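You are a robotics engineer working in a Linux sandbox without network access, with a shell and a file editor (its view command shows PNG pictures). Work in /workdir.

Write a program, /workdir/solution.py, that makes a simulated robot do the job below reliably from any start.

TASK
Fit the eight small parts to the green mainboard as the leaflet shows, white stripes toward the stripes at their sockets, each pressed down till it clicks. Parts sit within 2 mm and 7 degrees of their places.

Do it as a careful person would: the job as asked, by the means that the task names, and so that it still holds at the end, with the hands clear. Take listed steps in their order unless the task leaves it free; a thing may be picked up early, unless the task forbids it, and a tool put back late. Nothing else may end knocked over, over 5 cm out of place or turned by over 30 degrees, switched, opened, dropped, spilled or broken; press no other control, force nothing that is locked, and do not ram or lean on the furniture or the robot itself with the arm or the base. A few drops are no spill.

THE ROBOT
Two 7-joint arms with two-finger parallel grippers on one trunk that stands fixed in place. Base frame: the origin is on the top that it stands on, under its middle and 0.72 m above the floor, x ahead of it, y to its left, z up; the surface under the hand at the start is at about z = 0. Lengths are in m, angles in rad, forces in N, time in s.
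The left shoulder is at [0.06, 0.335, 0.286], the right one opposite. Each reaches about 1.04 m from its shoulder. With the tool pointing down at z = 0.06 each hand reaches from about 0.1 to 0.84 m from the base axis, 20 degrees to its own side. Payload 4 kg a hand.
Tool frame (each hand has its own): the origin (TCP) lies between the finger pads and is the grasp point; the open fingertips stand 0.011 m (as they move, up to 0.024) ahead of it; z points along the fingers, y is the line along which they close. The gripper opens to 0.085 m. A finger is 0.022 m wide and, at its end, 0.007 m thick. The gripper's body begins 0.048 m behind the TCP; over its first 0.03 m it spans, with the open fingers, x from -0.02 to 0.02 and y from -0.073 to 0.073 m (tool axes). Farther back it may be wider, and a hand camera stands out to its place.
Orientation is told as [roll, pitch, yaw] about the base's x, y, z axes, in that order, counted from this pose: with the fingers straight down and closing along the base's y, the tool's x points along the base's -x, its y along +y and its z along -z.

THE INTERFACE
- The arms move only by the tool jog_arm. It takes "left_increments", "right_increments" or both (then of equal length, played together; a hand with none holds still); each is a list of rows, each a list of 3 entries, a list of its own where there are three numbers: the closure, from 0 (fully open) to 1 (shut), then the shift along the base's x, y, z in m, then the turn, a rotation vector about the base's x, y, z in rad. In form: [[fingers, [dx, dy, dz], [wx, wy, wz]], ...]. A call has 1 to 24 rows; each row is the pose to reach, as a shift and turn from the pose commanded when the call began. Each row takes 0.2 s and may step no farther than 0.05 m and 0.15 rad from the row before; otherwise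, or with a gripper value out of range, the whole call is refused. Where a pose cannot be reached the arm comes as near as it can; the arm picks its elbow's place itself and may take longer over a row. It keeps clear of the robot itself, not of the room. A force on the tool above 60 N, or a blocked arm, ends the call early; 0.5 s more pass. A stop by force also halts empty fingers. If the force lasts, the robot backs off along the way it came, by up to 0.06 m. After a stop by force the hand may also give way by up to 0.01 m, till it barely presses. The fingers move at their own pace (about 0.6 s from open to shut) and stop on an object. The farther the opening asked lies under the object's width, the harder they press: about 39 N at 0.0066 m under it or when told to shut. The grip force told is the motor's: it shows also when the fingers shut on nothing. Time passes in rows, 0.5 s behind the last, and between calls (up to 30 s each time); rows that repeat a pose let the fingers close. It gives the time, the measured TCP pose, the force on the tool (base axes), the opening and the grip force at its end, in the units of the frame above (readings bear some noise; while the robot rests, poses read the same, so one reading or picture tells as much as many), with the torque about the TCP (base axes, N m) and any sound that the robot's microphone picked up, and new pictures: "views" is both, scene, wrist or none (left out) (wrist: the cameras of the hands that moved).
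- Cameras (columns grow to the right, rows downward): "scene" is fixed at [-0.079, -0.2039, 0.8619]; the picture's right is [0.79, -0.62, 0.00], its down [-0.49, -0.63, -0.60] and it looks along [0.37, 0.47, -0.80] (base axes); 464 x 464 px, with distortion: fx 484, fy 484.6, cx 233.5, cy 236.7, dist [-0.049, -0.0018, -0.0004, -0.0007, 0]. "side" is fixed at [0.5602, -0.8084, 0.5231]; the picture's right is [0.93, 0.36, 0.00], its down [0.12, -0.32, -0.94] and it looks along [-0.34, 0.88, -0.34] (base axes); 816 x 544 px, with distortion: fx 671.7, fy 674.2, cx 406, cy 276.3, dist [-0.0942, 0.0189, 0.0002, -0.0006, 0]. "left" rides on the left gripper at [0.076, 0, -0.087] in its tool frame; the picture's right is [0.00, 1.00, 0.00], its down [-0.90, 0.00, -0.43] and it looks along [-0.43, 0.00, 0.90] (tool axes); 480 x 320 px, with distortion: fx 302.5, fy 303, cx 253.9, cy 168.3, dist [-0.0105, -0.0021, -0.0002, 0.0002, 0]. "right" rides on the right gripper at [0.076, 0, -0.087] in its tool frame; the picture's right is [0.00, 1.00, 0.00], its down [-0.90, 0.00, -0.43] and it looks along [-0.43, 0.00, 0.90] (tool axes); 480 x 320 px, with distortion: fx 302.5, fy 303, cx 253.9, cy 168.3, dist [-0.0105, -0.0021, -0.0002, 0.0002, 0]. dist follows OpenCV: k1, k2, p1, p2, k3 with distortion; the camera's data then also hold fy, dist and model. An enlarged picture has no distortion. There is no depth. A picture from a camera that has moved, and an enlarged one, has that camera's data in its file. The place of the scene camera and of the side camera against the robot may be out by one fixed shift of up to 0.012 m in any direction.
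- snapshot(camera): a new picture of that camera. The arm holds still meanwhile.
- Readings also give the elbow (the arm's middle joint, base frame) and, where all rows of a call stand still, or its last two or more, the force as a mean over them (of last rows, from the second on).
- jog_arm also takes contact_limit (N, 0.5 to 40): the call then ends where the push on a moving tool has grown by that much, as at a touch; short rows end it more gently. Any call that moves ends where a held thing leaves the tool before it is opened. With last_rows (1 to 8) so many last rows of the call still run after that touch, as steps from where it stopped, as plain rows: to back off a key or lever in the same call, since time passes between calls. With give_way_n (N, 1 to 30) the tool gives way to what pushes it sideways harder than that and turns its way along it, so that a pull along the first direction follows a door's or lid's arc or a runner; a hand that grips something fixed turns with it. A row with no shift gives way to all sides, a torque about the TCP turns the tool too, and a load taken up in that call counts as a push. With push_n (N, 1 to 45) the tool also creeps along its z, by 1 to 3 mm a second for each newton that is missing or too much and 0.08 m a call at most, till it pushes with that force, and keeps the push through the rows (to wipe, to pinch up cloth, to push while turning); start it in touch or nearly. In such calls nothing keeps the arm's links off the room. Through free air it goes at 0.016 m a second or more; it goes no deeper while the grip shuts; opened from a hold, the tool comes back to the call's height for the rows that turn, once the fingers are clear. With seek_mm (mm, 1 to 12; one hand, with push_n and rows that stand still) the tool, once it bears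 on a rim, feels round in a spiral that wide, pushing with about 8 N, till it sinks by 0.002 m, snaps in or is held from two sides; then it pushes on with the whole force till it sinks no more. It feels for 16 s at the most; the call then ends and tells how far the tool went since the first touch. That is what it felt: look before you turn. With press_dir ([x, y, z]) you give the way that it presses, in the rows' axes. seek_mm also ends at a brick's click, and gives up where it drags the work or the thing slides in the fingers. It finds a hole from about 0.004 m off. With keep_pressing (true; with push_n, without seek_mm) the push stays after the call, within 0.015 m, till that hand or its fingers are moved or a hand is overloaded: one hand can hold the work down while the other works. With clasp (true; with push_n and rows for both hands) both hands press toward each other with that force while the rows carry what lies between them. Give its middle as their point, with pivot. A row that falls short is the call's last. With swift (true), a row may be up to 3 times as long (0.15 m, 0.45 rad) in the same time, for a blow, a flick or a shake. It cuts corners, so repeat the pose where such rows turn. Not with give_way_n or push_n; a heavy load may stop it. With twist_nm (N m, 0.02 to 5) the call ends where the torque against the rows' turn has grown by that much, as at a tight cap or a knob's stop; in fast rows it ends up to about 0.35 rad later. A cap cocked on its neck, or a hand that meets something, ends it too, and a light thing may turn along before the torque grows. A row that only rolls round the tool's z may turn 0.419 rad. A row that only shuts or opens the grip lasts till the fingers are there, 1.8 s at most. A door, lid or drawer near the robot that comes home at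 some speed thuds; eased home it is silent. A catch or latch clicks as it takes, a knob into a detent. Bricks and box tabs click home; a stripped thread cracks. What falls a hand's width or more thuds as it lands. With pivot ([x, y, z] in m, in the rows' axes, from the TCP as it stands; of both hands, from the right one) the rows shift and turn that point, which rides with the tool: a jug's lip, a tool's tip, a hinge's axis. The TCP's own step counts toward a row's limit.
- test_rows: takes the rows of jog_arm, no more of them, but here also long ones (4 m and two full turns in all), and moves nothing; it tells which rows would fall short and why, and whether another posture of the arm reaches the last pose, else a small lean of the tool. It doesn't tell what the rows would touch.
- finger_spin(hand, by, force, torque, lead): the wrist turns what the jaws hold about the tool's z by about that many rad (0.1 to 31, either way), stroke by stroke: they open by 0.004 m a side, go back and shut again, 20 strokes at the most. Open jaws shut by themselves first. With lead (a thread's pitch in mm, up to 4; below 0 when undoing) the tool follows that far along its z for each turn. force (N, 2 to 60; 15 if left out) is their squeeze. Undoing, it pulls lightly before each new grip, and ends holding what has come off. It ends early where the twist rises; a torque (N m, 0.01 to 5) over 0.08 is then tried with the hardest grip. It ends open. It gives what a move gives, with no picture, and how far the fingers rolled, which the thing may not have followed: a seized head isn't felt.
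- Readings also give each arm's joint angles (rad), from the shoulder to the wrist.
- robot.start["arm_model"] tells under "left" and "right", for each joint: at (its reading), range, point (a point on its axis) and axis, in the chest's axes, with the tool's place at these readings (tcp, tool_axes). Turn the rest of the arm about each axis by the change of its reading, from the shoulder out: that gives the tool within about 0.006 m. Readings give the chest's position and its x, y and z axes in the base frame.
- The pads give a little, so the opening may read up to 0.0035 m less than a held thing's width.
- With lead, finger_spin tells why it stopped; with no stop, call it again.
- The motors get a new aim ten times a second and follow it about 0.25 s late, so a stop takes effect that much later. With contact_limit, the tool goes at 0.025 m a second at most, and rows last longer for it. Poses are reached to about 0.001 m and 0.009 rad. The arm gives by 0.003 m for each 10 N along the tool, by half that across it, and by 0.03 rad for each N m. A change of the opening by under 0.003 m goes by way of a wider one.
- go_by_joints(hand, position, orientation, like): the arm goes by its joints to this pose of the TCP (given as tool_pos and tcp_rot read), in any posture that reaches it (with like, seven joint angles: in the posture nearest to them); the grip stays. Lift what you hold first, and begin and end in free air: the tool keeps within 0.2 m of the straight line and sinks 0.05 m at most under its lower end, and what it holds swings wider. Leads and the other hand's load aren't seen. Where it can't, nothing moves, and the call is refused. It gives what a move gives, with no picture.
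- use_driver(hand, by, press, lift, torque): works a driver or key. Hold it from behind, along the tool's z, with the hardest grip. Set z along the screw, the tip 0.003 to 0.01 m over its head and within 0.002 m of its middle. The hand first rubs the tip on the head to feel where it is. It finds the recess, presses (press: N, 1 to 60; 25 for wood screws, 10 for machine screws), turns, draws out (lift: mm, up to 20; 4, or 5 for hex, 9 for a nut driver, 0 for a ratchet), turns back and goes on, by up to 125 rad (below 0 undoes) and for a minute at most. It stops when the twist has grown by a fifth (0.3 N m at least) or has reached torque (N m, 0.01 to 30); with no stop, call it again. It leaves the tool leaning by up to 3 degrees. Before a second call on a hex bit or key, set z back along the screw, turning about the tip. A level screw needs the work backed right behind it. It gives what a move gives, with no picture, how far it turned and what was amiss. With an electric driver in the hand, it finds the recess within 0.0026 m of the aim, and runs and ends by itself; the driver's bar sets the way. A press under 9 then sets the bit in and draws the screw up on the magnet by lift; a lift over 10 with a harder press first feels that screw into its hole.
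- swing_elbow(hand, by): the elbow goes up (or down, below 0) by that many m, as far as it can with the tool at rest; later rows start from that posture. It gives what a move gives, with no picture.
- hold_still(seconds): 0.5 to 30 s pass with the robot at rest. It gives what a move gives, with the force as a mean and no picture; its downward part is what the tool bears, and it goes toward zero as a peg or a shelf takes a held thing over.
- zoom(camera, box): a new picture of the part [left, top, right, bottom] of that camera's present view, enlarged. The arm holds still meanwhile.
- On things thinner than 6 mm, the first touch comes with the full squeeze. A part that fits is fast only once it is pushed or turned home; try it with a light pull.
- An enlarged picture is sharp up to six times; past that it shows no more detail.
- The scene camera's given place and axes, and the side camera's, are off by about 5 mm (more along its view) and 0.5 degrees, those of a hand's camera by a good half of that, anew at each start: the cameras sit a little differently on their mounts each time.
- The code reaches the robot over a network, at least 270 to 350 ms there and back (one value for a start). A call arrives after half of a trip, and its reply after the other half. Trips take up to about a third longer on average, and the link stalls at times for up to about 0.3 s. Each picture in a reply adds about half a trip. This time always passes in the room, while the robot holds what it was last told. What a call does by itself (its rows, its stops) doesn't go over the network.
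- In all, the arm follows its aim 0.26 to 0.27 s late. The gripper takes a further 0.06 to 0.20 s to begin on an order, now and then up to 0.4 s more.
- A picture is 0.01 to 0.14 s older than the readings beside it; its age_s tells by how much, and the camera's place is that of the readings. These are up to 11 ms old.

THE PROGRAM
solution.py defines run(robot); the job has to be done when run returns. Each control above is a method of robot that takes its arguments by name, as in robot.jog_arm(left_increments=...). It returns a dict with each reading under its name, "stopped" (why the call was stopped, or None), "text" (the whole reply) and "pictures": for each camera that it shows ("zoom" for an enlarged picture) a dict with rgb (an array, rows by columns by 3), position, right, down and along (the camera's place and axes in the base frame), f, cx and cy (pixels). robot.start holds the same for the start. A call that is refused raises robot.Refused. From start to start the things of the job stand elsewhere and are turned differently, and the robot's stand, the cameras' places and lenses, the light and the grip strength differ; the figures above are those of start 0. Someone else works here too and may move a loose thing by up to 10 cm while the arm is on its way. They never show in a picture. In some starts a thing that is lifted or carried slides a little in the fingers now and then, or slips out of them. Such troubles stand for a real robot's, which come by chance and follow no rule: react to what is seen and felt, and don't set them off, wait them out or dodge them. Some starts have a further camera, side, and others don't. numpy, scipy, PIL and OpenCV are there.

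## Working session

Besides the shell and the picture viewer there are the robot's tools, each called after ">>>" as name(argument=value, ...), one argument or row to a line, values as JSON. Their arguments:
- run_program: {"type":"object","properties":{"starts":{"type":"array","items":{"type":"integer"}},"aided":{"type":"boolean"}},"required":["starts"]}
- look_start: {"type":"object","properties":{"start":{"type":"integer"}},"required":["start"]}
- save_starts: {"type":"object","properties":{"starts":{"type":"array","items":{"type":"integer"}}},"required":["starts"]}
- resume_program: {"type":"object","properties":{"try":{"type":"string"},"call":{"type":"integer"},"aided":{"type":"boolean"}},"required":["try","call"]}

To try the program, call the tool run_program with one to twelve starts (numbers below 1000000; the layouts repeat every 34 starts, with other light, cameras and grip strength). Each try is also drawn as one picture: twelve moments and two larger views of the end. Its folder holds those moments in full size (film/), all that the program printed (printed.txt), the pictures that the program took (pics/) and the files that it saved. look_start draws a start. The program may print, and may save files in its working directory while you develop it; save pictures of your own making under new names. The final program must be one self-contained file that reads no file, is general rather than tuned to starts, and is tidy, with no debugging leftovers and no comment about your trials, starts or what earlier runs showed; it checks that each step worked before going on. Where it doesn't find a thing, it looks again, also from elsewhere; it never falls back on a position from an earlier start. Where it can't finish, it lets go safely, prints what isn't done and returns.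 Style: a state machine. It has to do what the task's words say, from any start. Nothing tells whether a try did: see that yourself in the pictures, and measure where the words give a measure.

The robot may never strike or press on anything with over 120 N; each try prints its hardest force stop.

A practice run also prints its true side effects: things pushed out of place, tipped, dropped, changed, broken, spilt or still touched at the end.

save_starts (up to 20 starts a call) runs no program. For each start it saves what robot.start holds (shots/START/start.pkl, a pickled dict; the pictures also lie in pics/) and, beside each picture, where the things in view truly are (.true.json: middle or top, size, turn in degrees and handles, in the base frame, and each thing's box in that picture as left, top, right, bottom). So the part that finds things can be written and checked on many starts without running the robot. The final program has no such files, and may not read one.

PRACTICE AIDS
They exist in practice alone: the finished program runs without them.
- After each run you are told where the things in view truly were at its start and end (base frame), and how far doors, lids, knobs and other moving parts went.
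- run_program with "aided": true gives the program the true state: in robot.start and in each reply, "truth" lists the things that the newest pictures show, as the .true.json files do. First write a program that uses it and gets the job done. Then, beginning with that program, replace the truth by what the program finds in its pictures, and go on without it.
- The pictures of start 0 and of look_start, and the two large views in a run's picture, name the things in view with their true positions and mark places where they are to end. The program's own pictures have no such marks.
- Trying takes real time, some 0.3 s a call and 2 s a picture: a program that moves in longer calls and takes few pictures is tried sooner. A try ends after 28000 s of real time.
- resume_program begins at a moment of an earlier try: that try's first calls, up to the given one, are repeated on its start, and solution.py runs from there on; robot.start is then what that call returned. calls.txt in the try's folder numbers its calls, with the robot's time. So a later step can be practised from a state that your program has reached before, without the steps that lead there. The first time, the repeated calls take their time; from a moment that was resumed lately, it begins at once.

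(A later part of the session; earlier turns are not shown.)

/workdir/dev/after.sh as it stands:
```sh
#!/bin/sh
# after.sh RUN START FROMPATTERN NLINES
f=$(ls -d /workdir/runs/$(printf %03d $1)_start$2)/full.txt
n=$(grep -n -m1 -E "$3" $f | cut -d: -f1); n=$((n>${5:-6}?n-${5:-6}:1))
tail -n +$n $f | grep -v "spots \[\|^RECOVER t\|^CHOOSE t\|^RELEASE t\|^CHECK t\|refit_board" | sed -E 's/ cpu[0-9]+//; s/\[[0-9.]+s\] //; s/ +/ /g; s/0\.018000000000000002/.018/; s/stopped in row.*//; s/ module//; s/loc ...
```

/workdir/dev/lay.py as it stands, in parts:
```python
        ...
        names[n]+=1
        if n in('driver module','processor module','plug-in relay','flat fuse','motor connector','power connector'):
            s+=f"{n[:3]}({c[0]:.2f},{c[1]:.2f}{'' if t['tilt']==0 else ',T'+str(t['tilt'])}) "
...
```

```bash
cd /workdir && dev/after.sh 22 20 "EXP drop 2" 400 0 | grep -v "c None\|a 0\.[012]\|^REACH t\|^REFIND t\|^SURVEY t\|jog {}\|^SLIDE t\|motor conn\|power conn\|fuse holder\|^CARRY t\|^SET_DOWN t\|^LIFT t\|^GRASP t" | cut -c1-140 | sed 's/flat fuse //; s/\[.018, 0.026\] //' | head -100
```

```text
EXP drop 2 after 1 setbacks t477.3
ALIGN: induced drop
 part #58 at [195. 535. 12.] -> c [193.8 537.6 20.5] .6] yaw -141.8 tilt 84.5 a 0.57
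 plan_transfer left socket None cost 1.3 (195, (0, -0.55)) tilt 32/32 tip [ 8.3 -8.4 10. ] goal [182.2 566.3 19.6] yaw -141.8 tilt
 part #59 at [194. 538. 20.] -> c [193.9 537.3 20.8] .9] yaw -142.0 tilt 84.7 a 0.62
 t532.1 jog {'contact_limit': 2} err [ 0.2 -0. 5.3] rot 0.003 F [-0.3, 0.4, 2.6] w 0.0 
 t534.5 jog {'push_n': 4} err [-0.4 0.2 -3.8] rot 0.008 F [0.4, -0.9, 0.1] w 0.0 
 part #61 at [188. 559. 20.] -> c [193. 539.2 20.3] 19.6] yaw 37.3 tilt 85.6 a 0.55
 plan_transfer left socket None cost 0.8 (270, (0, -0.4)) tilt 23/23 tip [-6. 6.3 20.3] goal [187.2 524.7 19.6] yaw 37.3 tilt 85.6
 part #62 at [193. 539. 20.] -> c [193.3 540.1 20.6] 19.8] yaw 37.1 tilt 85.0 a 0.83
 t568.2 jog {'contact_limit': 2} err [ 0.7 -0.2 4.2] rot 0.006 F [0.7, -0.3, 1.8] w 0.0 
 t570.6 jog {'push_n': 4} err [-0.1 1.2 0.3] rot 0.008 F [0.5, 1.6, 3.5] w 0.0 
 part #64 at [193. 517. 20.] -> c [192.7 517.6 20.6] 20.7] yaw 36.0 tilt 90.8 a 0.72
 plan_transfer left socket None cost 10.6 (0, 250, 1) tilt 19/19 tip [ 0. 1.2 19.4] goal [ 70.8 779.8 3. ] yaw 89.9 tilt 90.8
 part #65 at [193. 518. 21.] -> c [193.3 517.6 20.7] 20.8] yaw 36.1 tilt 90.8 a 0.84
 t605.3 jog {'contact_limit': 3} err [1.1 0.4 5.9] rot 0.004 F [0.6, -0.1, 0.8] w 0.0226 
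GRASP: the fingers came down on something
 plan_transfer left socket None cost 10.7 (0, 250, -1) tilt 19/19 tip [ 0. 1.2 19.4] goal [ 70.8 779.8 3. ] yaw 89.9 tilt 90.8
 part #67 at [193. 518. 21.] -> c [192.9 517.9 21. ] 21.1] yaw 36.1 tilt 90.7 a 0.66
 t637.0 jog {'contact_limit': 3} err [-0. -0.5 6.1] rot 0.004 F [-0.5, 1.2, 1.5] w 0.0226 
GRASP: the fingers came down on something
 plan_transfer left socket None cost 10.8 (0, 240, 1) tilt 29/29 tip [ 0. 2.8 19.9] goal [ 70.8 779.8 3. ] yaw 89.9 tilt 90.7
 part #69 at [193. 518. 21.] -> c [193.1 517.7 21.1] 21.3] yaw 36.1 tilt 91.0 a 0.83
 t669.1 jog {'contact_limit': 3} err [-0.3 0.4 5.2] rot 0.005 F [-0.7, 0.0, 0.7] w 0.0226 
GRASP: the fingers came down on something
 plan_transfer left socket None cost 10.8 (0, 230, 1) tilt 39/39 tip [ 0. 4.3 19.2] goal [ 70.8 779.8 3.1] yaw 89.9 tilt 91.0
 part #71 at [193. 518. 21.] -> c [193.3 517.8 21. ] 21.2] yaw 36.0 tilt 91.1 a 0.85
 t694.1 jog {'contact_limit': 3} err [0.4 0.2 4.6] rot 0.002 F [-1.0, 0.2, 0.5] w 0.0226 
GRASP: the fingers came down on something
 plan_transfer left socket None cost 1.1 (255, (0, -0.55)) tilt 32/32 tip [-6.5 8. 17.9] goal [184.1 525. 21.2] yaw 76.1 tilt 91.1
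 part #73 at [193. 518. 21.] -> c [193.4 518.2 21.4] 21.7] yaw 36.1 tilt 91.9 a 0.82
 t725.1 jog {'contact_limit': 2} err [ 0.7 -0.2 5.2] rot 0.002 F [0.2, 0.4, 0.7] w 0.0001 
 t727.5 jog {'push_n': 4} err [-0.1 -0.2 -0. ] rot 0.008 F [0.3, -0.6, 3.0] w 0.0001 
 part #75 at [193. 523. 21.] -> c [194. 521.2 19.9] 19.6] yaw 64.1 tilt 88.0 a 0.72
 plan_transfer left socket None cost 10.1 (0, 290, -1) tilt 18/18 tip [0. 1.7 2.4] goal [ 95.7 779.9 2. ] yaw 90.0 tilt 88.0
 part #76 at [194. 521. 20.] -> c [193.7 521.6 21.4] 21.2] yaw 64.4 tilt 89.2 a 0.81
 held #78 d [ 0.05 0.15 -0.1 ] rot [ 0.003 -0.002 0.002] a 0.71 | c [205.7 515.1 96.8] .7] yaw 64.0 tilt 89.3 prior c [205.6 515.3 96.8]
 held #79 d [ 0.09 0.07 -0.16] rot [-0. 0.001 -0.003] a 0.72 | c [116.9 780.4 77.5] .2] yaw 90.1 tilt 88.0 prior c [116.8 780.4 77.4]
 t784.2 jog {'contact_limit': 2} err [0. 0.3 2.7] rot 0.004 F [0.4, 0.2, -0.3] w 0.0187 
 part #80 at [105. 780. 2.] [0.0] -> c [104.3 780.2 2.1] 1.7] yaw 90.3 tilt 87.1 a 0.67
 plan_transfer left socket 5 cost 4.3 (0, 320, 1) tilt 47/40 tip [ 0. 5.9 11.6] goal [177. 571.8 19.7] yaw -90.0 tilt 0.2
 part #81 at [104. 780. 2.] [0.0] -> c [104.6 780.5 2.1] 1.7] yaw 90.3 tilt 87.1 a 0.72
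 t816.6 jog {'contact_limit': 3} err [0.3 0.2 0.6] rot 0.003 F [-0.4, -0.7, 0.4] w 0.0285 
 held #83 d [0.4 0.29 0.1 ] rot [-0.002 0. 0.004] a 0.63 | c [134.3 781.5 65.9] .4] yaw 89.9 tilt 87.1 prior c [134.6 781.2 65.6]
EXP drop 3 after 8.5 setbacks t836.2
ALIGN: induced drop
 part #85 at [191. 575. 12.] -> c [191.8 581.1 20.8] 1. ] yaw -79.8 tilt 91.3 a 0.68
 plan_transfer left socket None cost 1.8 (195, (0, -0.55)) tilt 32/32 tip [ 1. 7.9 21.1] goal [201.2 542.8 21. ] yaw -79.8 tilt 91
 part #86 at [192. 581. 21.] -> c [192. 581.4 20.9] 1.2] yaw -79.6 tilt 91.9 a 0.46
 t889.8 jog {'contact_limit': 2} err [-1.1 -0.2 5.6] rot 0.005 F [0.6, -0.6, 1.6] w 0.0 
 t893.8 jog {'push_n': 4} err [ 1.9 1.9 -1.3] rot 0.006 F [0.9, 3.0, 2.2] w 0.0 
 part #88 at [192. 541. 21.] -> c [192.8 560.7 19.7] 9.2] yaw -81.8 tilt 86.9 a 0.60
 plan_transfer left socket None cost 1.7 (270, (0, -0.4)) tilt 23/23 tip [ 9.6 6.6 10.3] goal [202.2 522. 19.2] yaw -81.8 tilt 86.
 part #89 at [193. 561. 20.] -> c [193.2 560.4 19.8] 9.2] yaw -82.1 tilt 86.6 a 0.77
 t924.8 jog {'contact_limit': 2} err [-0.3 0.7 5.2] rot 0.006 F [-0.8, 0.1, 0.9] w 0.0 
 t928.8 jog {'push_n': 4} err [ 0.3 2.2 -2.6] rot 0.009 F [-0.6, 3.3, 10.5] w 0.0 
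 part #93 at [189. 559. 12.] -> c [192.3 561. 19.9] 9.5] yaw -81.2 tilt 88.0 a 0.77
 plan_transfer left socket None cost 1.2 (285, (0, -0.3)) tilt 17/17 tip [8.7 5.7 7.8] goal [204.3 572.2 19.5] yaw -81.2 tilt 88.0
 part #94 at [192. 561. 20.] -> c [192.8 560.8 20.3] 0. ] yaw -80.8 tilt 88.2 a 0.79
 t990.7 jog {'contact_limit': 2} err [0. 0.3 4.6] rot 0.002 F [1.0, 0.2, 0.6] w 0.0 
 t992.3 jog {'push_n': 4} err [-0.4 -0. -0.5] rot 0.005 F [1.1, -0.1, 2.4] w 0.0 
 part #96 at [195. 571. 20.] -> c [192.8 560.9 20. ] 9.5] yaw -84.1 tilt 86.7 a 0.71
 plan_transfer left socket None cost 10.3 (0, 270, 1) tilt 3/3 tip [ 0. -0.7 7.2] goal [ 95.7 779.8 1.7] yaw 90.0 tilt 86.7
 part #97 at [193. 561. 20.] -> c [192.8 560.9 20.1] 9.6] yaw -84.0 tilt 86.8 a 0.69
GRASP: the fingers did not close on the as planned
 plan_transfer left socket None cost 9.4 (0, 270, -1) tilt 3/3 tip [ 0. -0.5 4.2] goal [ 95.7 779.8 1.7] yaw 90.0 tilt 86.8
 part #99 at [193. 561. 20.] -> c [192.7 560.9 20.3] 9.8] yaw -88.2 tilt 86.8 a 0.88
GRASP: the fingers did not close on the as planned
 plan_transfer left socket None cost 10.0 (0, 240, 1) tilt 33/33 tip [ 0. 3.5 18.4] goal [ 95.7 779.8 1.6] yaw 90.0 tilt 86.8
 part #101 at [193. 561. 20.] -> c [193.9 562.3 21.5] 2.9] yaw -87.2 tilt 98.3 a 0.51
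 plan_transfer left socket None cost 9.4 (0, 250, 1) tilt 12/12 tip [ 0. -2. 5.7] goal [ 96.4 780. 5.6] yaw 90.2 tilt 98.3
 part #103 at [194. 562. 22.] -> c [191.5 562.4 20.2] 0.1] yaw -87.3 tilt 89.5 a 0.63
 plan_transfer left socket None cost 9.8 (0, 260, 1) tilt 11/11 tip [ 0. -0.2 5.3] goal [ 95.8 779.9 2.7] yaw 90.0 tilt 89.5
 part #105 at [191. 562. 20.] -> c [191.8 562.3 20.5] 0.4] yaw -87.4 tilt 89.4 a 0.69
 t1121.6 jog {'contact_limit': 3} err [-0.3 -0.1 0.7] rot 0.004 F [1.2, 0.8, 1.6] w 0.0277 
 held #107 d [0.05 0.12 0. ] rot [-0.003 0.024 0.004] a 0.43 | c [199.2 561. 94.8] ] yaw -87.4 tilt 91.0 prior c [199.2 561.1 94.9]
 held #108 d [-0.2 -0.24 0.26] rot [-0.002 0.001 0.005] a 0.59 | c [ 97.1 781.5 78.4] .4] yaw 89.6 tilt 89.5 prior c [ 96.9 781.7 78.6]
 t1143.8 jog {'contact_limit': 2} err [0.1 0.1 2. ] rot 0.003 F [-0.6, -0.5, 0.4] w 0.0183 
 part #109 at [105. 780. 3.] [0.0] -> c [105.2 780.4 2.2] 1.7] yaw 89.8 tilt 87.1 a 0.71
 plan_transfer left socket 5 cost 4.4 (0, 320, -1) tilt 47/40 tip [ 0. 5.9 11.6] goal [177. 571.8 19.7] yaw -90.0 tilt 0.2
 part #110 at [105. 780. 2.] [0.0] -> c [104.4 779.9 2.1] 1.7] yaw 90.3 tilt 87.1 a 0.67
 held #112 d [0.06 0.23 0.25] rot [ 0.001 0.036 -0.001] a 0.60 | c [134.3 779.5 65.2] .3] yaw 90.2 tilt 84.9 prior c [134.4 779.7 65.4]
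EXP drop 4 after 7.5 setbacks t1193.2
ALIGN: induced drop
 part #114 at [199. 571. 12.] -> c [195.2 570.8 20.2] 9.6] yaw 117.9 tilt 86.5 a 0.81
 plan_transfer left socket None cost 0.7 (180, (-0.3, 0)) tilt 17/17 tip [-4.5 5.3 10.4] goal [186.8 544.4 19.6] yaw 117.9 tilt 86
 part #115 at [195. 571. 20.] -> c [194.7 571.3 21.3] 0.8] yaw 118.1 tilt 86.9 a 0.85
 t1247.7 jog {'contact_limit': 2} err [-0. -0.4 4. ] rot 0.004 F [-1.4, -0.8, 0.9] w 0.0 
 t1250.1 jog {'push_n': 4} err [-0.3 3.1 -3.7] rot 0.011 F [0.3, 4.3, 2.4] w 0.0 
 part #117 at [195. 549. 20.] -> c [194.5 568.8 20.7] 9.9] yaw 119.1 tilt 85.0 a 0.74
 plan_transfer left socket None cost 0.6 (180, (-0.3, 0)) tilt 17/17 tip [-4.1 6.2 10.5] goal [185.1 567.4 19.9] yaw 99.1 tilt 85.
 part #118 at [194. 569. 21.] -> c [194.4 569.2 21.4] 0.5] yaw 119.1 tilt 84.7 a 0.85
 t1279.5 jog {'contact_limit': 2} err [-0.1 0.7 3. ] rot 0.003 F [-0.3, 0.1, 0.6] w 0.0 
 t1281.2 jog {'push_n': 4} err [0.4 1.2 0. ] rot 0.005 F [0.2, 2.0, 5.4] w 0.0 
 part #120 at [194. 569. 21.] -> c [195.4 568.4 20.3] 0.3] yaw 100.7 tilt 90.0 a 0.75
 plan_transfer left socket None cost 0.8 (180, (0, -0.4)) tilt 23/23 tip [2. 6.5 3.7] goal [194.7 571.7 20.3] yaw 100.7 tilt 90.0
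 part #121 at [195. 568. 20.] -> c [195.6 568.3 20.9] 0.9] yaw 100.3 tilt 89.7 a 0.80
 t1312.2 jog {'contact_limit': 2} err [-0.2 0.3 5.2] rot 0.004 F [-0.2, 0.3, 0.8] w 0.0 
 t1313.8 jog {'push_n': 4} err [-1.2 -0.4 0. ] rot 0.002 F [-0.7, -1.0, 3.5] w 0.0 
 part #123 at [204. 573. 20.] -> c [200.7 572.5 20.7] 1.2] yaw -79.8 tilt 93.2 a 0.68
```

```bash
cd /workdir && ls && ls src dev runs && awk 'length>120 {print FILENAME": "FNR": "length}' src/*.py && wc -l src/*.py && cat dev/build.sh
```

```text
dev
pics
runs
shots
solution.py
src
start0
view
dev:
after.sh
armchk.py
armchk2.py
board.pkl
brief.sh
build.sh
cal0.py
cal1.py
cal2.py
cal3.py
clicks.py
col1.py
col2.py
col3.py
common.py
drops.py
drops2.py
ds0.py
ds1.py
ds2.py
ds3.py
ds4.py
ed.py
ex_base.py
ex_kin.py
exp.sh
exp_chan.py
exp_drop.py
exp_fuse.py
exp_resume.py
exp_slide.py
explore8.py
find0.py
find1.py
find2.py
fing.py
fitboard.py
fitboard2.py
fitmodel.py
fitparts.py
fuse1.py
fz.py
hard0.py
held0.py
held1.py
hook.py
k0.py
k1.py
lay.py
lay2.py
leaf0.py
mo.py
mont.py
mount006.pkl
parts1.py
plan0.py
r2.py
rec0.py
rec1.py
rec2.py
rec3.py
rect.py
room.py
sh1.py
show.py
stress.sh
t1.py
t10.py
t11.py
t12.py
t13.py
t2.py
t3.py
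t4.py
t5.py
t6.py
t7.py
t8.py
t9.py
truth.py

runs:
003_start4
004_start4
005_start0
006_start0
007_start4
008_start4
009_start4
010_start1
010_start22
010_start4
010_start9
011_start1
011_start16
011_start18
011_start2
011_start23
011_start28
011_start33
011_start5
012_start4
012_start9
013_start22
014_start22
014_start28
015_start12
015_start19
015_start20
015_start24
015_start3
015_start31
016_start40
016_start41
016_start42
016_start44
016_start45
016_start47
016_start48
016_start49
016_start51
016_start55
016_start59
016_start60
017_start47
017_start50
017_start55
017_start59
018_start27
018_start29
018_start30
018_start32
018_start5
018_start8
019_start10
019_start11
019_start14
019_start15
019_start17
019_start21
019_start6
019_start7
020_start71
020_start77
020_start81
020_start84
020_start90
020_start93
020_start94
020_start96
021_start71
022_start20
022_start28
022_start3

src:
a_head.py
b_shape.py
c_models.py
d_view.py
e_search.py
f_find.py
g_arm.py
h_plan.py
i_rig.py
j_job.py
src/h_plan.py: 293: 125
src/j_job.py: 378: 126
    84 src/a_head.py
    81 src/b_shape.py
   102 src/c_models.py
   185 src/d_view.py
    35 src/e_search.py
   300 src/f_find.py
   179 src/g_arm.py
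   532 src/h_plan.py
   151 src/i_rig.py
   587 src/j_job.py
  2236 total
#!/bin/sh
cd /workdir; cat src/*.py > solution.py
[ "$1" = final ] || cat dev/hook.py >> solution.py
[ -n "$2" ] && echo "$2" >> solution.py
python3 -c "import solution"; rm -rf __pycache__
```

```bash
cd /workdir && cat src/h_plan.py
```

```text
# ---------------------------------------------------------------- grips

PAD_HALF, PAD_CORNER = 11 * MM, 2 * MM
CELL = 0.7 * MM
MOST_TILT = math.radians(62)
ROOMY, TIGHT = 9 * MM, 4 * MM   # how much wider than the part the fingers open
RISE = 0.012                    # a part first goes straight up by this much


@dataclasses.dataclass
class Grip:
    tool: np.ndarray    # the tool's pose in the part's frame
    width: float
    spare: float = TIGHT
    flaw: float = 0.0
    family: tuple = ()  # grips of one family differ only in where the pads lie


@functools.cache
def side_view(kind, axis):
    """Cells that the part covers when seen along an axis, and its extent along that axis in each."""
    shape, plane = kind.shape, [other for other in range(3) if other != axis]
    lines = [np.arange(low + CELL / 2, high, CELL) for low, high in shape.bounds[:, plane].T]
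    cells = np.stack(np.meshgrid(*lines), -1).reshape(-1, 1, 2)
    inside = np.all((cells >= shape.low[:, plane]) & (cells <= shape.high[:, plane]), axis=2)
    covered = inside.any(1)
    points = np.zeros((covered.sum(), 3))
    points[:, plane] = cells[covered, 0]
    return (points, np.where(inside, shape.low[:, axis], np.inf).min(1)[covered],
            np.where(inside, shape.high[:, axis], -np.inf).max(1)[covered])


def grips_for(kind, frame):
    """The ways to pinch a part that lies at this pose, with the fingertips clear of what it lies on."""
    return grips_at(kind, tuple(frame[2, :3].round(3)), round(-(kind.shape.corners @ frame[2, :3]).min(), 4))


@functools.lru_cache(maxsize=40)
def grips_at(kind, up, height):
    """The grips for a part whose origin is at this height, with `up` told in the part's frame."""
    up, grips = np.array(up), []
    for axis, degrees in itertools.product(range(3), range(0, 360, 10)):
        closing = np.eye(3)[axis]
        ahead = turn(math.radians(degrees) * closing) @ (X if axis == 2 else -Z)
        if abs(up[axis]) > 0.6 or -up @ ahead < math.cos(MOST_TILT):
            continue
        side = np.cross(closing, ahead)
        points, low, high = side_view(kind, axis)
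        depth, across = points @ ahead, points @ side
        for offset in np.median(across) + np.array([0, -3, 3, -5, 5, -6, 6, -7, 7, -8, 8, -10, 10]) * MM:
            corner = height + offset * up @ side - (PAD_HALF - PAD_CORNER) * abs(up @ side)
            deepest = PAD_CORNER + (corner - PAD_CORNER - 0.9 * MM) / -(up @ ahead)
            for tip in np.unique(np.minimum(deepest, depth.min() + np.array([6, 8.5, 11, 14, 17, 21]) * MM)):
                outside = np.hypot(np.maximum(np.abs(across - offset) - PAD_HALF + PAD_CORNER, 0),
                                   np.maximum(depth - tip + PAD_CORNER, 0)) - PAD_CORNER
                near = outside < 1.2 * MM
                if not near.any():
                    continue
                first, last = low[near].min(), high[near].max()
                held = (outside < 0) & (low < first + 0.4 * MM) & (high > last - 0.4 * MM)
                area = held.sum() * (CELL / MM) ** 2
                if area < 7:
                    continue
                lever = abs(across[held].mean() - offset) + np.linalg.norm(points[held, :2].mean(0))
                widest = near & (low < first + 0.1 * MM)
                overhang = abs(across[widest].mean() - offset) - (PAD_HALF - 2.8 * MM)
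                flaw = (-0.6 * math.log(min(area / 130, 1)) + (0.03 * lever + 0.5 * max(overhang, 0)) / MM
                        + (0, 0.1, 1)[axis])
                origin = (tip - tip_reach(last - first)) * ahead + offset * side + (first + last) / 2 * closing
                grips += [Grip(pose(origin, np.column_stack([flip * side, flip * closing, ahead])),
                               round(last - first, 4), ROOMY, flaw, (axis, degrees, flip)) for flip in (1, -1)]
    return grips


def presses_for(kind, frame):
    """The ways to set the shut fingertips on top of a part that lies at this pose."""
    balls, grips = hand_balls(0.0), []
    spot = apply(frame, kind.middle) * (1, 1, 0) + apply(frame, kind.shape.corners)[:, 2].max() * Z
    leans = [(0, 0), (0.3, 0), (-0.3, 0)] + [(0, pitch) for pitch in (0.3, 0.5, -0.3, -0.4, -0.55, -0.7)]
    for degrees, lean, offset in itertools.product(range(0, 360, 15), leans, (0 * X, X, -X, Y, -Y)):
        heading = turn(math.radians(degrees) * Z)
        rotation = heading @ TOOL_DOWN @ turn((*lean, 0))
        undersides = balls[:, :3] @ rotation.T - balls[:, 3:] * Z
        foot = undersides[undersides[:, 2] < undersides[:, 2].min() + 1e-6].mean(0)
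        tool = pose(spot + 0.004 * heading @ offset - foot, rotation)
        grips.append(Grip(inverse(frame) @ tool, 0.0, MM, 0.6 * offset.any(), (degrees, lean)))
    return grips


def stand_off(tool):
    """Where the hand waits before and after it grips or releases at this tool pose."""
    return shifted(tool, (RISE + 0.025) * Z - 0.04 * tool[:3, 2])


# ---------------------------------------------------------------- the bench


@dataclasses.dataclass(eq=False)
class Part:
    kind: Kind
    frame: np.ndarray
    agreement: float = 0.0

    @property
    def centre(self):
        return apply(self.frame, self.kind.shape.centre)


class Bench:
    """What is known to stand where."""

    def __init__(self):
        self.board = self.leaflet = None
        self.loose, self.seated, self.parking = [], set(), {}
        self.slides = []    # from where and in which direction the part that is due has been drawn

    def seat(self, socket):
        kind, _, x, y, _, _, top = SOCKETS[socket]
        return self.board @ pose((x * MM, y * MM, top * MM - kind.plug))

    def seats(self, socket):
        seat = self.seat(socket)
        return [seat, seat @ pose(rotation=HALF_TURN)] if SOCKETS[socket][0].symmetric else [seat]

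    def fitted_bodies(self, without=None):
        return [(SOCKETS[socket][0].rough, self.seat(socket)) for socket in self.seated - {without}]

    def bodies(self):
        """The board and the parts in it, as a camera sees them."""
        return [(BOARD, self.board), (BASE_PLATE, self.board)] + self.fitted_bodies()

    def beside_board(self, place):
        """How far a place lies outside the plate that carries the board."""
        return np.max(np.abs(apply(inverse(self.board), place)[..., :2]) - BASE_PLATE.size[:2] / 2, axis=-1)

    def grounds(self, place):
        """The heights at which a part seen at this place may rest."""
        outside = self.beside_board(place)
        if outside < -0.009:
            return [PCB_TOP * MM, 0.026]
        return [0.0] if outside > 0.009 else [0.0, BASE_PLATE.bounds[1, 2]]

    def standing_blocks(self):
        """The tall things that stand still. The work space ends a fixed way from the board."""
        blocks = list(ROBOT_BLOCKS)
        if self.board is not None:
            blocks += [block(self.board, *limits) for limits in BEYOND_WORK_SPACE]
        if self.leaflet is not None:
            blocks.append(block(self.leaflet, (-0.21, 0, -0.17), (0.21, 0.297, 0), 0.008))
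        return blocks

    def tall_blocks(self, hand):
        """What the whole arm has to mind while the other one is parked."""
        return self.standing_blocks() + arm_blocks(other_hand(hand), self.parking[other_hand(hand)])

    def low_blocks(self, without=None):
        """What only the hand comes near: the board, its fittings and the parts."""
        play = np.array([0.6, 0.6, 0]) * MM
        blocks = [block(self.board, (-0.103, -0.065, 0), (0.103, 0.065, 0.0065)),
                  block(self.board, (-0.086, -0.056, 0), (0.086, 0.056, (PCB_TOP - 0.3) * MM))]
        blocks += [block(self.board, *np.reshape(chip[1:7], (2, 3)) * MM) for chip in CHIPS]
        blocks += [block(self.board @ pose((x * MM, y * MM, 0)), (-0.003, -0.003, 0), (0.003, 0.003, top * MM), 2 * MM)
                   for x, y, top in STUDS]
        for socket, (kind, _, x, y, width, depth, top) in enumerate(SOCKETS):
            half = np.array([width, depth, 0]) / 2 * MM + play
            blocks.append(block(self.board @ pose((x * MM, y * MM, 0)), -half, half + top * MM * Z))
            if socket in self.seated:
                blocks.append(block(self.seat(socket), *(kind.shape.bounds + [-play, play])))
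        return blocks + self.part_blocks(without)

    def part_blocks(self, without):
        return [block(part.frame, *part.kind.shape.bounds, 1.5 * MM) for part in self.loose if part is not without]


# ---------------------------------------------------------------- postures and routes

CLUTTER = block(pose(), (-3, -3, -1), (3, 3, 0.035))


def clearance(hand, joints, balls, tall, low=()):
    """Least distance from the arm, the hand and its load to the obstacles and to the arm itself."""
    elbow, wrist, tool = forward(hand, joints)
    centres = carried(tool, balls)
    return np.minimum.reduce([gap(*arm_balls(hand, elbow, wrist), tall), gap(centres, balls[:, 3], tall + list(low)),
                              own_gap(hand, elbow, centres, balls[:, 3])])


def arm_costs(hand, tools, tall):
    """Cost and final joints (move, posture) of straight moves given by their poses (move, pose)."""
    joints, balls = postures(hand, tools), hand_balls(0.03)
    room = joint_room(joints).min(1)
    leap = np.abs(np.diff(joints, axis=1)).max(axis=(1, 3), initial=0)
    cost = np.full(room.shape, np.inf)
    move, posture = np.nonzero((room > 0.07) & (leap < 0.7))
    if len(move):
        chosen = joints[move, :, posture]
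        elbow, wrist, tool = forward(hand, chosen)
        space = np.minimum(gap(*arm_balls(hand, elbow, wrist), tall),
                           own_gap(hand, elbow, carried(tool, balls), balls[:, 3])).min(1)
        straight_wrist = np.abs(chosen[..., 5]).min(1)
        cost[move, posture] = np.where(space > 0.004, 0.4 * np.abs(SWIVELS[posture])
                                       + 4 * np.maximum(0.3 - room[move, posture], 0)
                                       + 4 * np.maximum(0.3 - straight_wrist, 0)
                                       + 20 * np.maximum(0.04 - space, 0), np.inf)
    return cost, joints[:, -1]


def swing(first, second):
    """How far apart two postures are; the roll of the hand counts little."""
    return np.linalg.norm((first - second) * (1, 1, 0.8, 0.8, 0.5, 0.6, 0.25), axis=-1)


def parking_posture(hand, blocks, board, joints):
    """A posture with the hand held high on its own side, as far from the board as there is room."""
    side = np.sign(SHOULDER[hand][1])
    options = np.array([np.array([side * heading, lean, 0, bend, 0, 1.7, 0]) * SENSE[hand]
                        for heading in np.arange(0, 1.9, 0.15) for lean in (0, -0.25) for bend in (1.0, 1.3)])
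    options[:, 6] = np.clip(joints[6], -2.6, 2.6)
    space = clearance(hand, options, hand_balls(FULL_OPENING), blocks)
    away = np.linalg.norm(forward(hand, options)[2][:, :3, 3] - board[:3, 3], axis=1)
    return options[np.argmax(10 * np.minimum(space, 0.07) + away)]


def route(hand, start, goal, balls, tall, low):
    """Postures that lead from start to goal with room to spare, or None (a lazy road map)."""
    low = low + [CLUTTER]
    random = np.random.default_rng(0)
    ends = np.array([start, goal])
    end_space = clearance(hand, ends, balls, tall, low)

    def free(first, second):
        path = np.linspace(first, second, int(np.abs(second - first).max() / 0.04) + 3)
        from_ends = np.abs(path[:, None] - ends).max(-1)
        margin = np.minimum((end_space - 0.003 + 0.04 * from_ends).min(1), 0.015)
        return np.all(clearance(hand, path, balls, tall, low) > margin)

    if free(start, goal):
        return [goal]
    for spread in (0.25, 0.5, 0.9):
        shares = np.clip(random.uniform(-0.3, 1.3, (500, 1)), 0, 1)
        nodes = start + shares * (goal - start) + random.normal(0, spread, (500, 7)) * random.uniform(0.3, 1, (500, 1))
        nodes = nodes[(joint_room(nodes) > 0.1) & (clearance(hand, nodes, balls, tall, low) > 0.02)]
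        nodes = np.vstack([ends, nodes[:200]])
        lengths, checked = swing(nodes[:, None], nodes) + 0.25, set()
        while len(checked) < 700:
            before = dijkstra(lengths, indices=1, return_predecessors=True)[1]
            if before[0] < 0:
                break
            chain = [0]
            while chain[-1] != 1:
                chain.append(before[chain[-1]])
            for edge in zip(chain, chain[1:]):
                if edge not in checked:
                    checked.add(edge)
                    if not free(*nodes[list(edge)]):
                        lengths[edge] = lengths[edge[::-1]] = 0
                        break
            else:
                return list(nodes[chain[1:]])
    return None


def sight_is_clear(eyes, targets, blocks):
    """Whether the lines from the eyes to the targets pass the blocks."""
    eyes, targets = np.broadcast_arrays(eyes, targets)
    return gap(np.moveaxis(np.linspace(eyes, targets, 60), 0, -2), 0, blocks) > 0.004


def viewpoints(hand, target, distances, tall):
    """Costs and postures from which the hand's camera looks at a target."""
    tools = []
    for distance, yaw, pitch, roll in itertools.product(distances, np.radians(np.arange(0, 360, 30)),
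                                                        (0, 0.35, -0.3, 0.7), (0, -0.35, 0.35)):
        rotation = turn(yaw * Z) @ TOOL_DOWN @ turn(pitch * Y) @ turn(roll * X)
        tools.append(pose(target - rotation @ apply(NOMINAL_MOUNT, distance * unit(Z - 0.1 * Y)), rotation))
    tools, balls = np.array(tools), hand_balls(FULL_OPENING)
    eyes = (tools @ NOMINAL_MOUNT)[:, :3, 3]
    steepness = unit(eyes - target)[:, 2]
    usable = (gap(carried(tools, balls), balls[:, 3], tall + [CLUTTER]) > 0.025) & (steepness > 0.7)
    usable &= sight_is_clear(eyes, target + 0.005 * Z, tall)
    if not usable.any():
        return np.zeros(0), np.zeros((0, 7))
    cost, joints = arm_costs(hand, tools[usable, None], tall)
    cost += 3 * (1 - steepness[usable, None])
    return cost[np.isfinite(cost)], joints[np.isfinite(cost)]


# ---------------------------------------------------------------- plans for moving a part

STAGING_COST, OTHER_HAND_COST, DEAD_END = 2.0, 0.7, 20.0
EASY, HARD = 5.5, 11.0  # the costs above which setting a part down, or sliding it, is considered
SLIDES = [(length, 0, 24) for length in (0.04, 0.022, 0.01)] + [   # length, twist and number of directions
    (length, yaw, count) for length, count in ((0, 1), (0.005, 4)) for yaw in (-1.5, -1.1, -0.7, -0.35, 0.35, 0.7, 1.1, 1.5)]
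SLIDE_SCALE = (1, 1, 1, 0.012, 0.012, 0.012)


@dataclasses.dataclass
class Transfer:
    cost: float
    part: Part
    hand: str
    grip: Grip
    goal: np.ndarray    # where the part is to go
    socket: int         # None if it is only to be set down
    joints: np.ndarray  # the posture at the first stand-off


def cheapest(transfers):
    return min(filter(None, transfers), key=lambda transfer: transfer.cost, default=None)


def pad_costs(grips, frame, blocks, spare=None):
    """How badly each grip suits a part at this pose, as far as the hand alone goes."""
    tools = frame @ np.reshape([grip.tool for grip in grips], (-1, 4, 4))
    openings = np.reshape([(grip.width, spare or grip.spare) for grip in grips], (-1, 2))
    tilt = np.arccos(np.clip(-tools[:, 2, 2], -1, 1))
    cost = np.full(len(grips), np.inf)
    for opening in np.unique(openings[tilt < MOST_TILT], axis=0):
        rows, balls = np.flatnonzero((openings == opening).all(1) & (tilt < MOST_TILT)), hand_balls(*opening)
        centres = carried(tools[rows], balls)
        space = gap(centres, balls[:, 3], blocks[1:])
        over_table = (centres[..., 2] - balls[:, 3]).min(1)
        cost[rows] = np.where((space > 0) & (over_table > 0.3 * MM),
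                              0.25 * np.maximum(3 - space / MM, 0) + 0.8 * tilt[rows], np.inf)
    return cost


def visit_costs(hand, kind, grips, frame, tall, low, spare=None):
    """Cost and stand-off joints (grip, posture) of going to a part's pose and away again."""
    tools = frame @ np.array([grip.tool for grip in grips])
    away = np.array([stand_off(tool)[:3, 3] - tool[:3, 3] - RISE * Z for tool in tools])
    shifts = np.stack([0 * away, 0 * away + RISE / 2 * Z] + [RISE * Z + share * away for share in (0, 0.2, 0.5, 1)], 1)
    line = poses(tools[:, None, :3, 3] + shifts, tools[:, None, :3, :3])
    cost, joints = arm_costs(hand, line[:, [0, -1]], tall)
    load = load_balls(kind, frame)
    for row in np.flatnonzero(np.isfinite(cost).any(1)):
        balls = hand_balls(grips[row].width, spare or grips[row].spare)
        space = gap(carried(line[row], balls), balls[:, 3], tall + low).min()
        if grips[row].width:
            space = min(space, gap(load[:, :3] + shifts[row, 2:, None], load[:, 3], low).min() + 3 * MM)
        cost[row] += 0 if space > 0 else np.inf
    return cost, joints


class Handling:
    """The ways to take one part from a pose, with the arms as they stand."""

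    def __init__(self, bench, part, frame, arms, shunned=(), holds=grips_for):
        self.bench, self.part, self.frame, self.arms, self.shunned = bench, part, frame, arms, shunned
        self.low, self.neighbours = bench.low_blocks(without=part), bench.part_blocks(without=part)
        self.blocks = bench.standing_blocks() + self.low
        grips = holds(part.kind, frame)
        grips = [grip if np.isfinite(cost) else dataclasses.replace(grip, spare=TIGHT, flaw=grip.flaw + 1)
                 for grip, cost in zip(grips, pad_costs(grips, frame, self.blocks))]
        costs = pad_costs(grips, frame, self.blocks)
        self.grips = [grip for grip, cost in zip(grips, costs) if np.isfinite(cost)]
        self.costs = costs[np.isfinite(costs)] + [grip.flaw for grip in self.grips]
        self.picks = {}

    def pick_costs(self, hand, rows):
        fresh = [row for row in rows if (hand, row) not in self.picks]
        if fresh:
            cost, joints = visit_costs(hand, self.part.kind, [self.grips[row] for row in fresh], self.frame,
                                       self.bench.tall_blocks(hand), self.low)
            eyes = np.array([stand_off(self.frame @ self.grips[row].tool) @ NOMINAL_MOUNT[:, 3] for row in fresh])
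            blind = ~sight_is_clear(eyes[:, :3], apply(self.frame, self.part.kind.shape.centre), self.neighbours)
            self.picks.update(zip([(hand, row) for row in fresh], zip(cost + 1.5 * blind[:, None], joints)))
        return map(np.array, zip(*[self.picks[hand, row] for row in rows]))

    def to(self, goal, socket=None, limit=np.inf, via=()):
        """The best transfer straight to a goal, by way of the poses `via`, that costs less than the limit, or None."""
        costs = self.costs + 1.3 * np.max([pad_costs(self.grips, frame, self.blocks, TIGHT)
                                           for frame in (*via, goal)], axis=0)
        families = {self.grips[row].family: row for row in np.argsort(-costs) if costs[row] < limit}
        rows, best = np.array(list(families.values()), int), None
        for hand, (joints, surcharge) in self.arms.items() if len(rows) else ():
            pick, pick_joints = self.pick_costs(hand, rows)
            pick = pick + 0.1 * swing(pick_joints, joints) + costs[rows, None] + surcharge
            pick += [[1.5 * self.shunned.count((hand, self.grips[row].family))] for row in rows]
            hopeful = np.flatnonzero(pick.min(1) < limit)
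            if not len(hopeful):
                continue
            grips, pick, pick_joints = [self.grips[row] for row in rows[hopeful]], pick[hopeful], pick_joints[hopeful]
            put, put_joints = visit_costs(hand, self.part.kind, grips, goal,
                                          self.bench.tall_blocks(hand), self.low, TIGHT)
            total = pick + (put[:, None] + 0.2 * swing(pick_joints[:, :, None], put_joints[:, None])).min(2)
            row, posture = np.unravel_index(total.argmin(), total.shape)
            if total[row, posture] < limit:
                limit = total[row, posture]
                best = Transfer(limit, self.part, hand, grips[row], goal, socket, pick_joints[row, posture])
        return best

    def fitting(self, sockets, limit):
        """The best transfer straight into one of the sockets, or None."""
        best = None
        for socket in sockets:
            for seat in self.bench.seats(socket):
                best = self.to(seat, socket, best.cost if best else limit) or best
        return best

    def next_step(self, sockets, limit):
        """The best transfer into a socket or, failing that, into a better rest on the same spot."""
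        kind, stages = self.part.kind, stages_left(self.part.kind, self.frame)
        if not stages:
            return self.fitting(sockets[:1], limit)
        place, best = apply(self.frame, kind.shape.centre) * (1, 1, 0), None
        for rest in rests_at(self.bench, kind, place, range(stages)):
            best = self.to(leaning(kind, rest, self.frame), limit=best.cost if best else limit) or best
        return best

    def staging(self, sockets):
        """The best transfer to a place on the table from which the part is easier to fit, or None."""
        kind, stages, best = self.part.kind, stages_left(self.part.kind, self.frame), None
        for choice in (range(stages), [stages]):
            for place in free_places(self.bench, self.part):
                for rest in rests_at(self.bench, kind, place, choice):
                    extra = STAGING_COST + 2 * STAGING_COST * stages_left(kind, rest)
                    limit = (best.cost if best else 3 * DEAD_END) - extra
                    first = self.to(leaning(kind, rest, self.frame), limit=limit - 0.5)
                    if first is not None:
                        second = Handling(self.bench, self.part, rest, self.arms).next_step(sockets, limit - first.cost)
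                        first.cost += extra + (second.cost if second else DEAD_END)
                        best = cheapest([best, first])
                if best and best.cost < HARD - 1 + 2 * STAGING_COST * stages:
                    return best
        return best


def stages_left(kind, frame):
    """How often a part that lies so is set down before it is fitted: the stripe must first be on top."""
    if kind.symmetric:
        return 0 if abs(frame[2, 1]) > 0.8 or frame[2, 2] > 0.8 else 1
    return 0 if frame[2, 2] > 0.8 else 1 if frame[2, 2] > -0.6 else 2


def rests_at(bench, kind, place, stages):
    """The poses in which a part may be set down at a place, with so many stages left."""
    rests = [rest for rest in kind.rests if stages_left(kind, rest) in stages
             and (abs(rest[2, 1]) > 0.8 or not kind.symmetric)]
    return [pose(place, bench.board[:3, :3] @ turn(yaw * Z)) @ rest
            for rest in rests for yaw in np.radians(np.arange(0, 360, 45))]


def leaning(kind, rest, frame):
    """A resting pose tipped toward the way the part lies at `frame`, but only so far that it falls back."""
    up = rest[:3, :3] @ frame[2, :3]
    toward, corners, middle = unit(up * (1, 1, 0)), apply(rest, kind.shape.corners), apply(rest, kind.middle)
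    feet = corners[corners[:, 2] < 0.2 * MM]
    heel = feet[np.argmin(feet @ toward)]
    angle = min(0.55 * math.atan2((middle - heel) @ toward, middle[2]), math.acos(np.clip(up[2], -1, 1)))
    tipped = nudged(rest, np.r_[0, 0, 0, angle * np.cross(toward, Z)], heel)
    return shifted(tipped, -apply(tipped, kind.shape.corners)[:, 2].min() * Z)


def handiness(bench, part, places):
    """How well each place suits a part: roomy and at an easy reach. Less than 0 where it is cramped."""
    room = gap(places[:, None], 0, bench.low_blocks(without=part))
    tall_room = gap(places[:, None], 0, bench.standing_blocks()[1:])
    span = np.min([np.abs(np.linalg.norm((places - shoulder)[:, :2], axis=1) - 0.45)
                   for shoulder in SHOULDER.values()], axis=0)
    cramped = (room < part.kind.shape.radius + 0.015) | (tall_room < 0.06)
    return 2 * np.minimum(room, 0.06) + np.minimum(tall_room, 0.16) - 0.5 * span + 0.5 - cramped


def free_places(bench, part):
    """Roomy places on the table near the board, the handiest first."""
    grid = np.stack(np.meshgrid(np.arange(-0.25, 0.26, 0.025), np.arange(-0.15, 0.16, 0.025), [0.02]), -1)
    places = apply(bench.board, grid.reshape(-1, 3))
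    merit = handiness(bench, part, places) - 0.1 * np.linalg.norm(places - part.centre, axis=1)
    chosen = []
    for row in np.argsort(-merit):
        if merit[row] > 0 and all(np.linalg.norm(places[row] - other) > 0.09 for other in chosen):
            chosen.append(places[row])
    return [place * (1, 1, 0) for place in chosen[:5]]


def sliding(bench, part, arms):
    """The best way to draw or twist a part with the fingertips so that it lies handier, or None.

    Directions in which it has stuck at this place are avoided.
    """
    handling = Handling(bench, part, part.frame, arms, holds=presses_for)
    steps = np.array([np.r_[turn(heading * Z) @ (length * X), yaw * Z]
                      for length, yaw, count in SLIDES for heading in np.linspace(0, math.tau, count, endpoint=False)])
    paths = np.array([[nudged(part.frame, share * step, part.centre) for share in np.linspace(0, 1, 9)]
                      for step in steps])
    load, ends = load_balls(part.kind, np.eye(4)), part.centre + steps[:, :3]
    room = gap(carried(paths, load), load[:, 3], handling.blocks[1:])
    grips = grips_for(part.kind, part.frame)
    ease = np.array([pad_costs(grips, goal, handling.blocks, TIGHT).min(initial=np.inf) for goal in paths[:, -1]])
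    merit = (handiness(bench, part, ends) + 3 * np.minimum(room[:, -1], 0.03) + 0.4 / (1 + ease)
             + 2 * np.minimum(bench.beside_board(ends), 0) + 2 * np.linalg.norm(steps[:, :3], axis=1))
    for start, step in bench.slides:
        if np.linalg.norm(start - part.centre) < 0.008:
            merit -= 0.15 * np.maximum(unit(steps * SLIDE_SCALE) @ unit(step * SLIDE_SCALE), 0) ** 4
    merit -= 0.2 * (room.min(1) < np.minimum(room[:, 0] - MM, 0.004))
    for row in [row for row in np.argsort(-merit) if room[row].min() > min(room[row, 0] - 2 * MM, 0.004)][:25]:
        transfer = handling.to(paths[row, -1], via=paths[row, 2:-1:2])
        if transfer:
            return transfer
    return None


def resting_place(bench, hand, part, grip, joints):
    """A free pose on the table for a part that is held with this grip, and the posture over it."""
    kind, tall, low, options = part.kind, bench.tall_blocks(hand), bench.low_blocks(), []
    hanging = pose(rotation=TOOL_DOWN) @ inverse(grip.tool)
    rests = [rest for place in free_places(bench, part) for rest in rests_at(bench, kind, place, range(3))]
    for rest, tipped in itertools.product(rests, (False, True)):
        goal = shifted(leaning(kind, rest, hanging) if tipped else rest, 1.5 * MM * Z)
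        extra = pad_costs([grip], goal, tall + low)[0] + tipped + 4 * stages_left(kind, rest)
        if np.isfinite(extra):
            cost, postures_there = visit_costs(hand, kind, [grip], goal, tall, low)
            cost = cost[0] + extra + 0.3 * swing(postures_there[0], joints)
            options.append((cost.min(), shifted(goal, -1.5 * MM * Z), postures_there[0, cost.argmin()]))
    cost, goal, posture = min(options, key=lambda option: option[0], default=(np.inf, None, None))
    return (goal, posture) if np.isfinite(cost) else None


def plan_transfer(bench, parts, sockets, arms, shunned):
    """The next transfer: into a socket if that is easy enough, else to a better place first."""
    handlings = [Handling(bench, part, part.frame, arms, shunned) for part in parts]
    best = None
    for handling in handlings:
        if not stages_left(handling.part.kind, handling.frame):
            best = handling.fitting(sockets, best.cost if best else np.inf) or best
    if best is None or best.cost > EASY:
        best = cheapest([best] + [handling.staging(sockets) for handling in handlings])
    if best is None or best.part.kind is FUSE and best.cost + len(shunned) > HARD + 2 * len(bench.slides):
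        best = cheapest(sliding(bench, part, arms) for part in parts) or best
    return best
```

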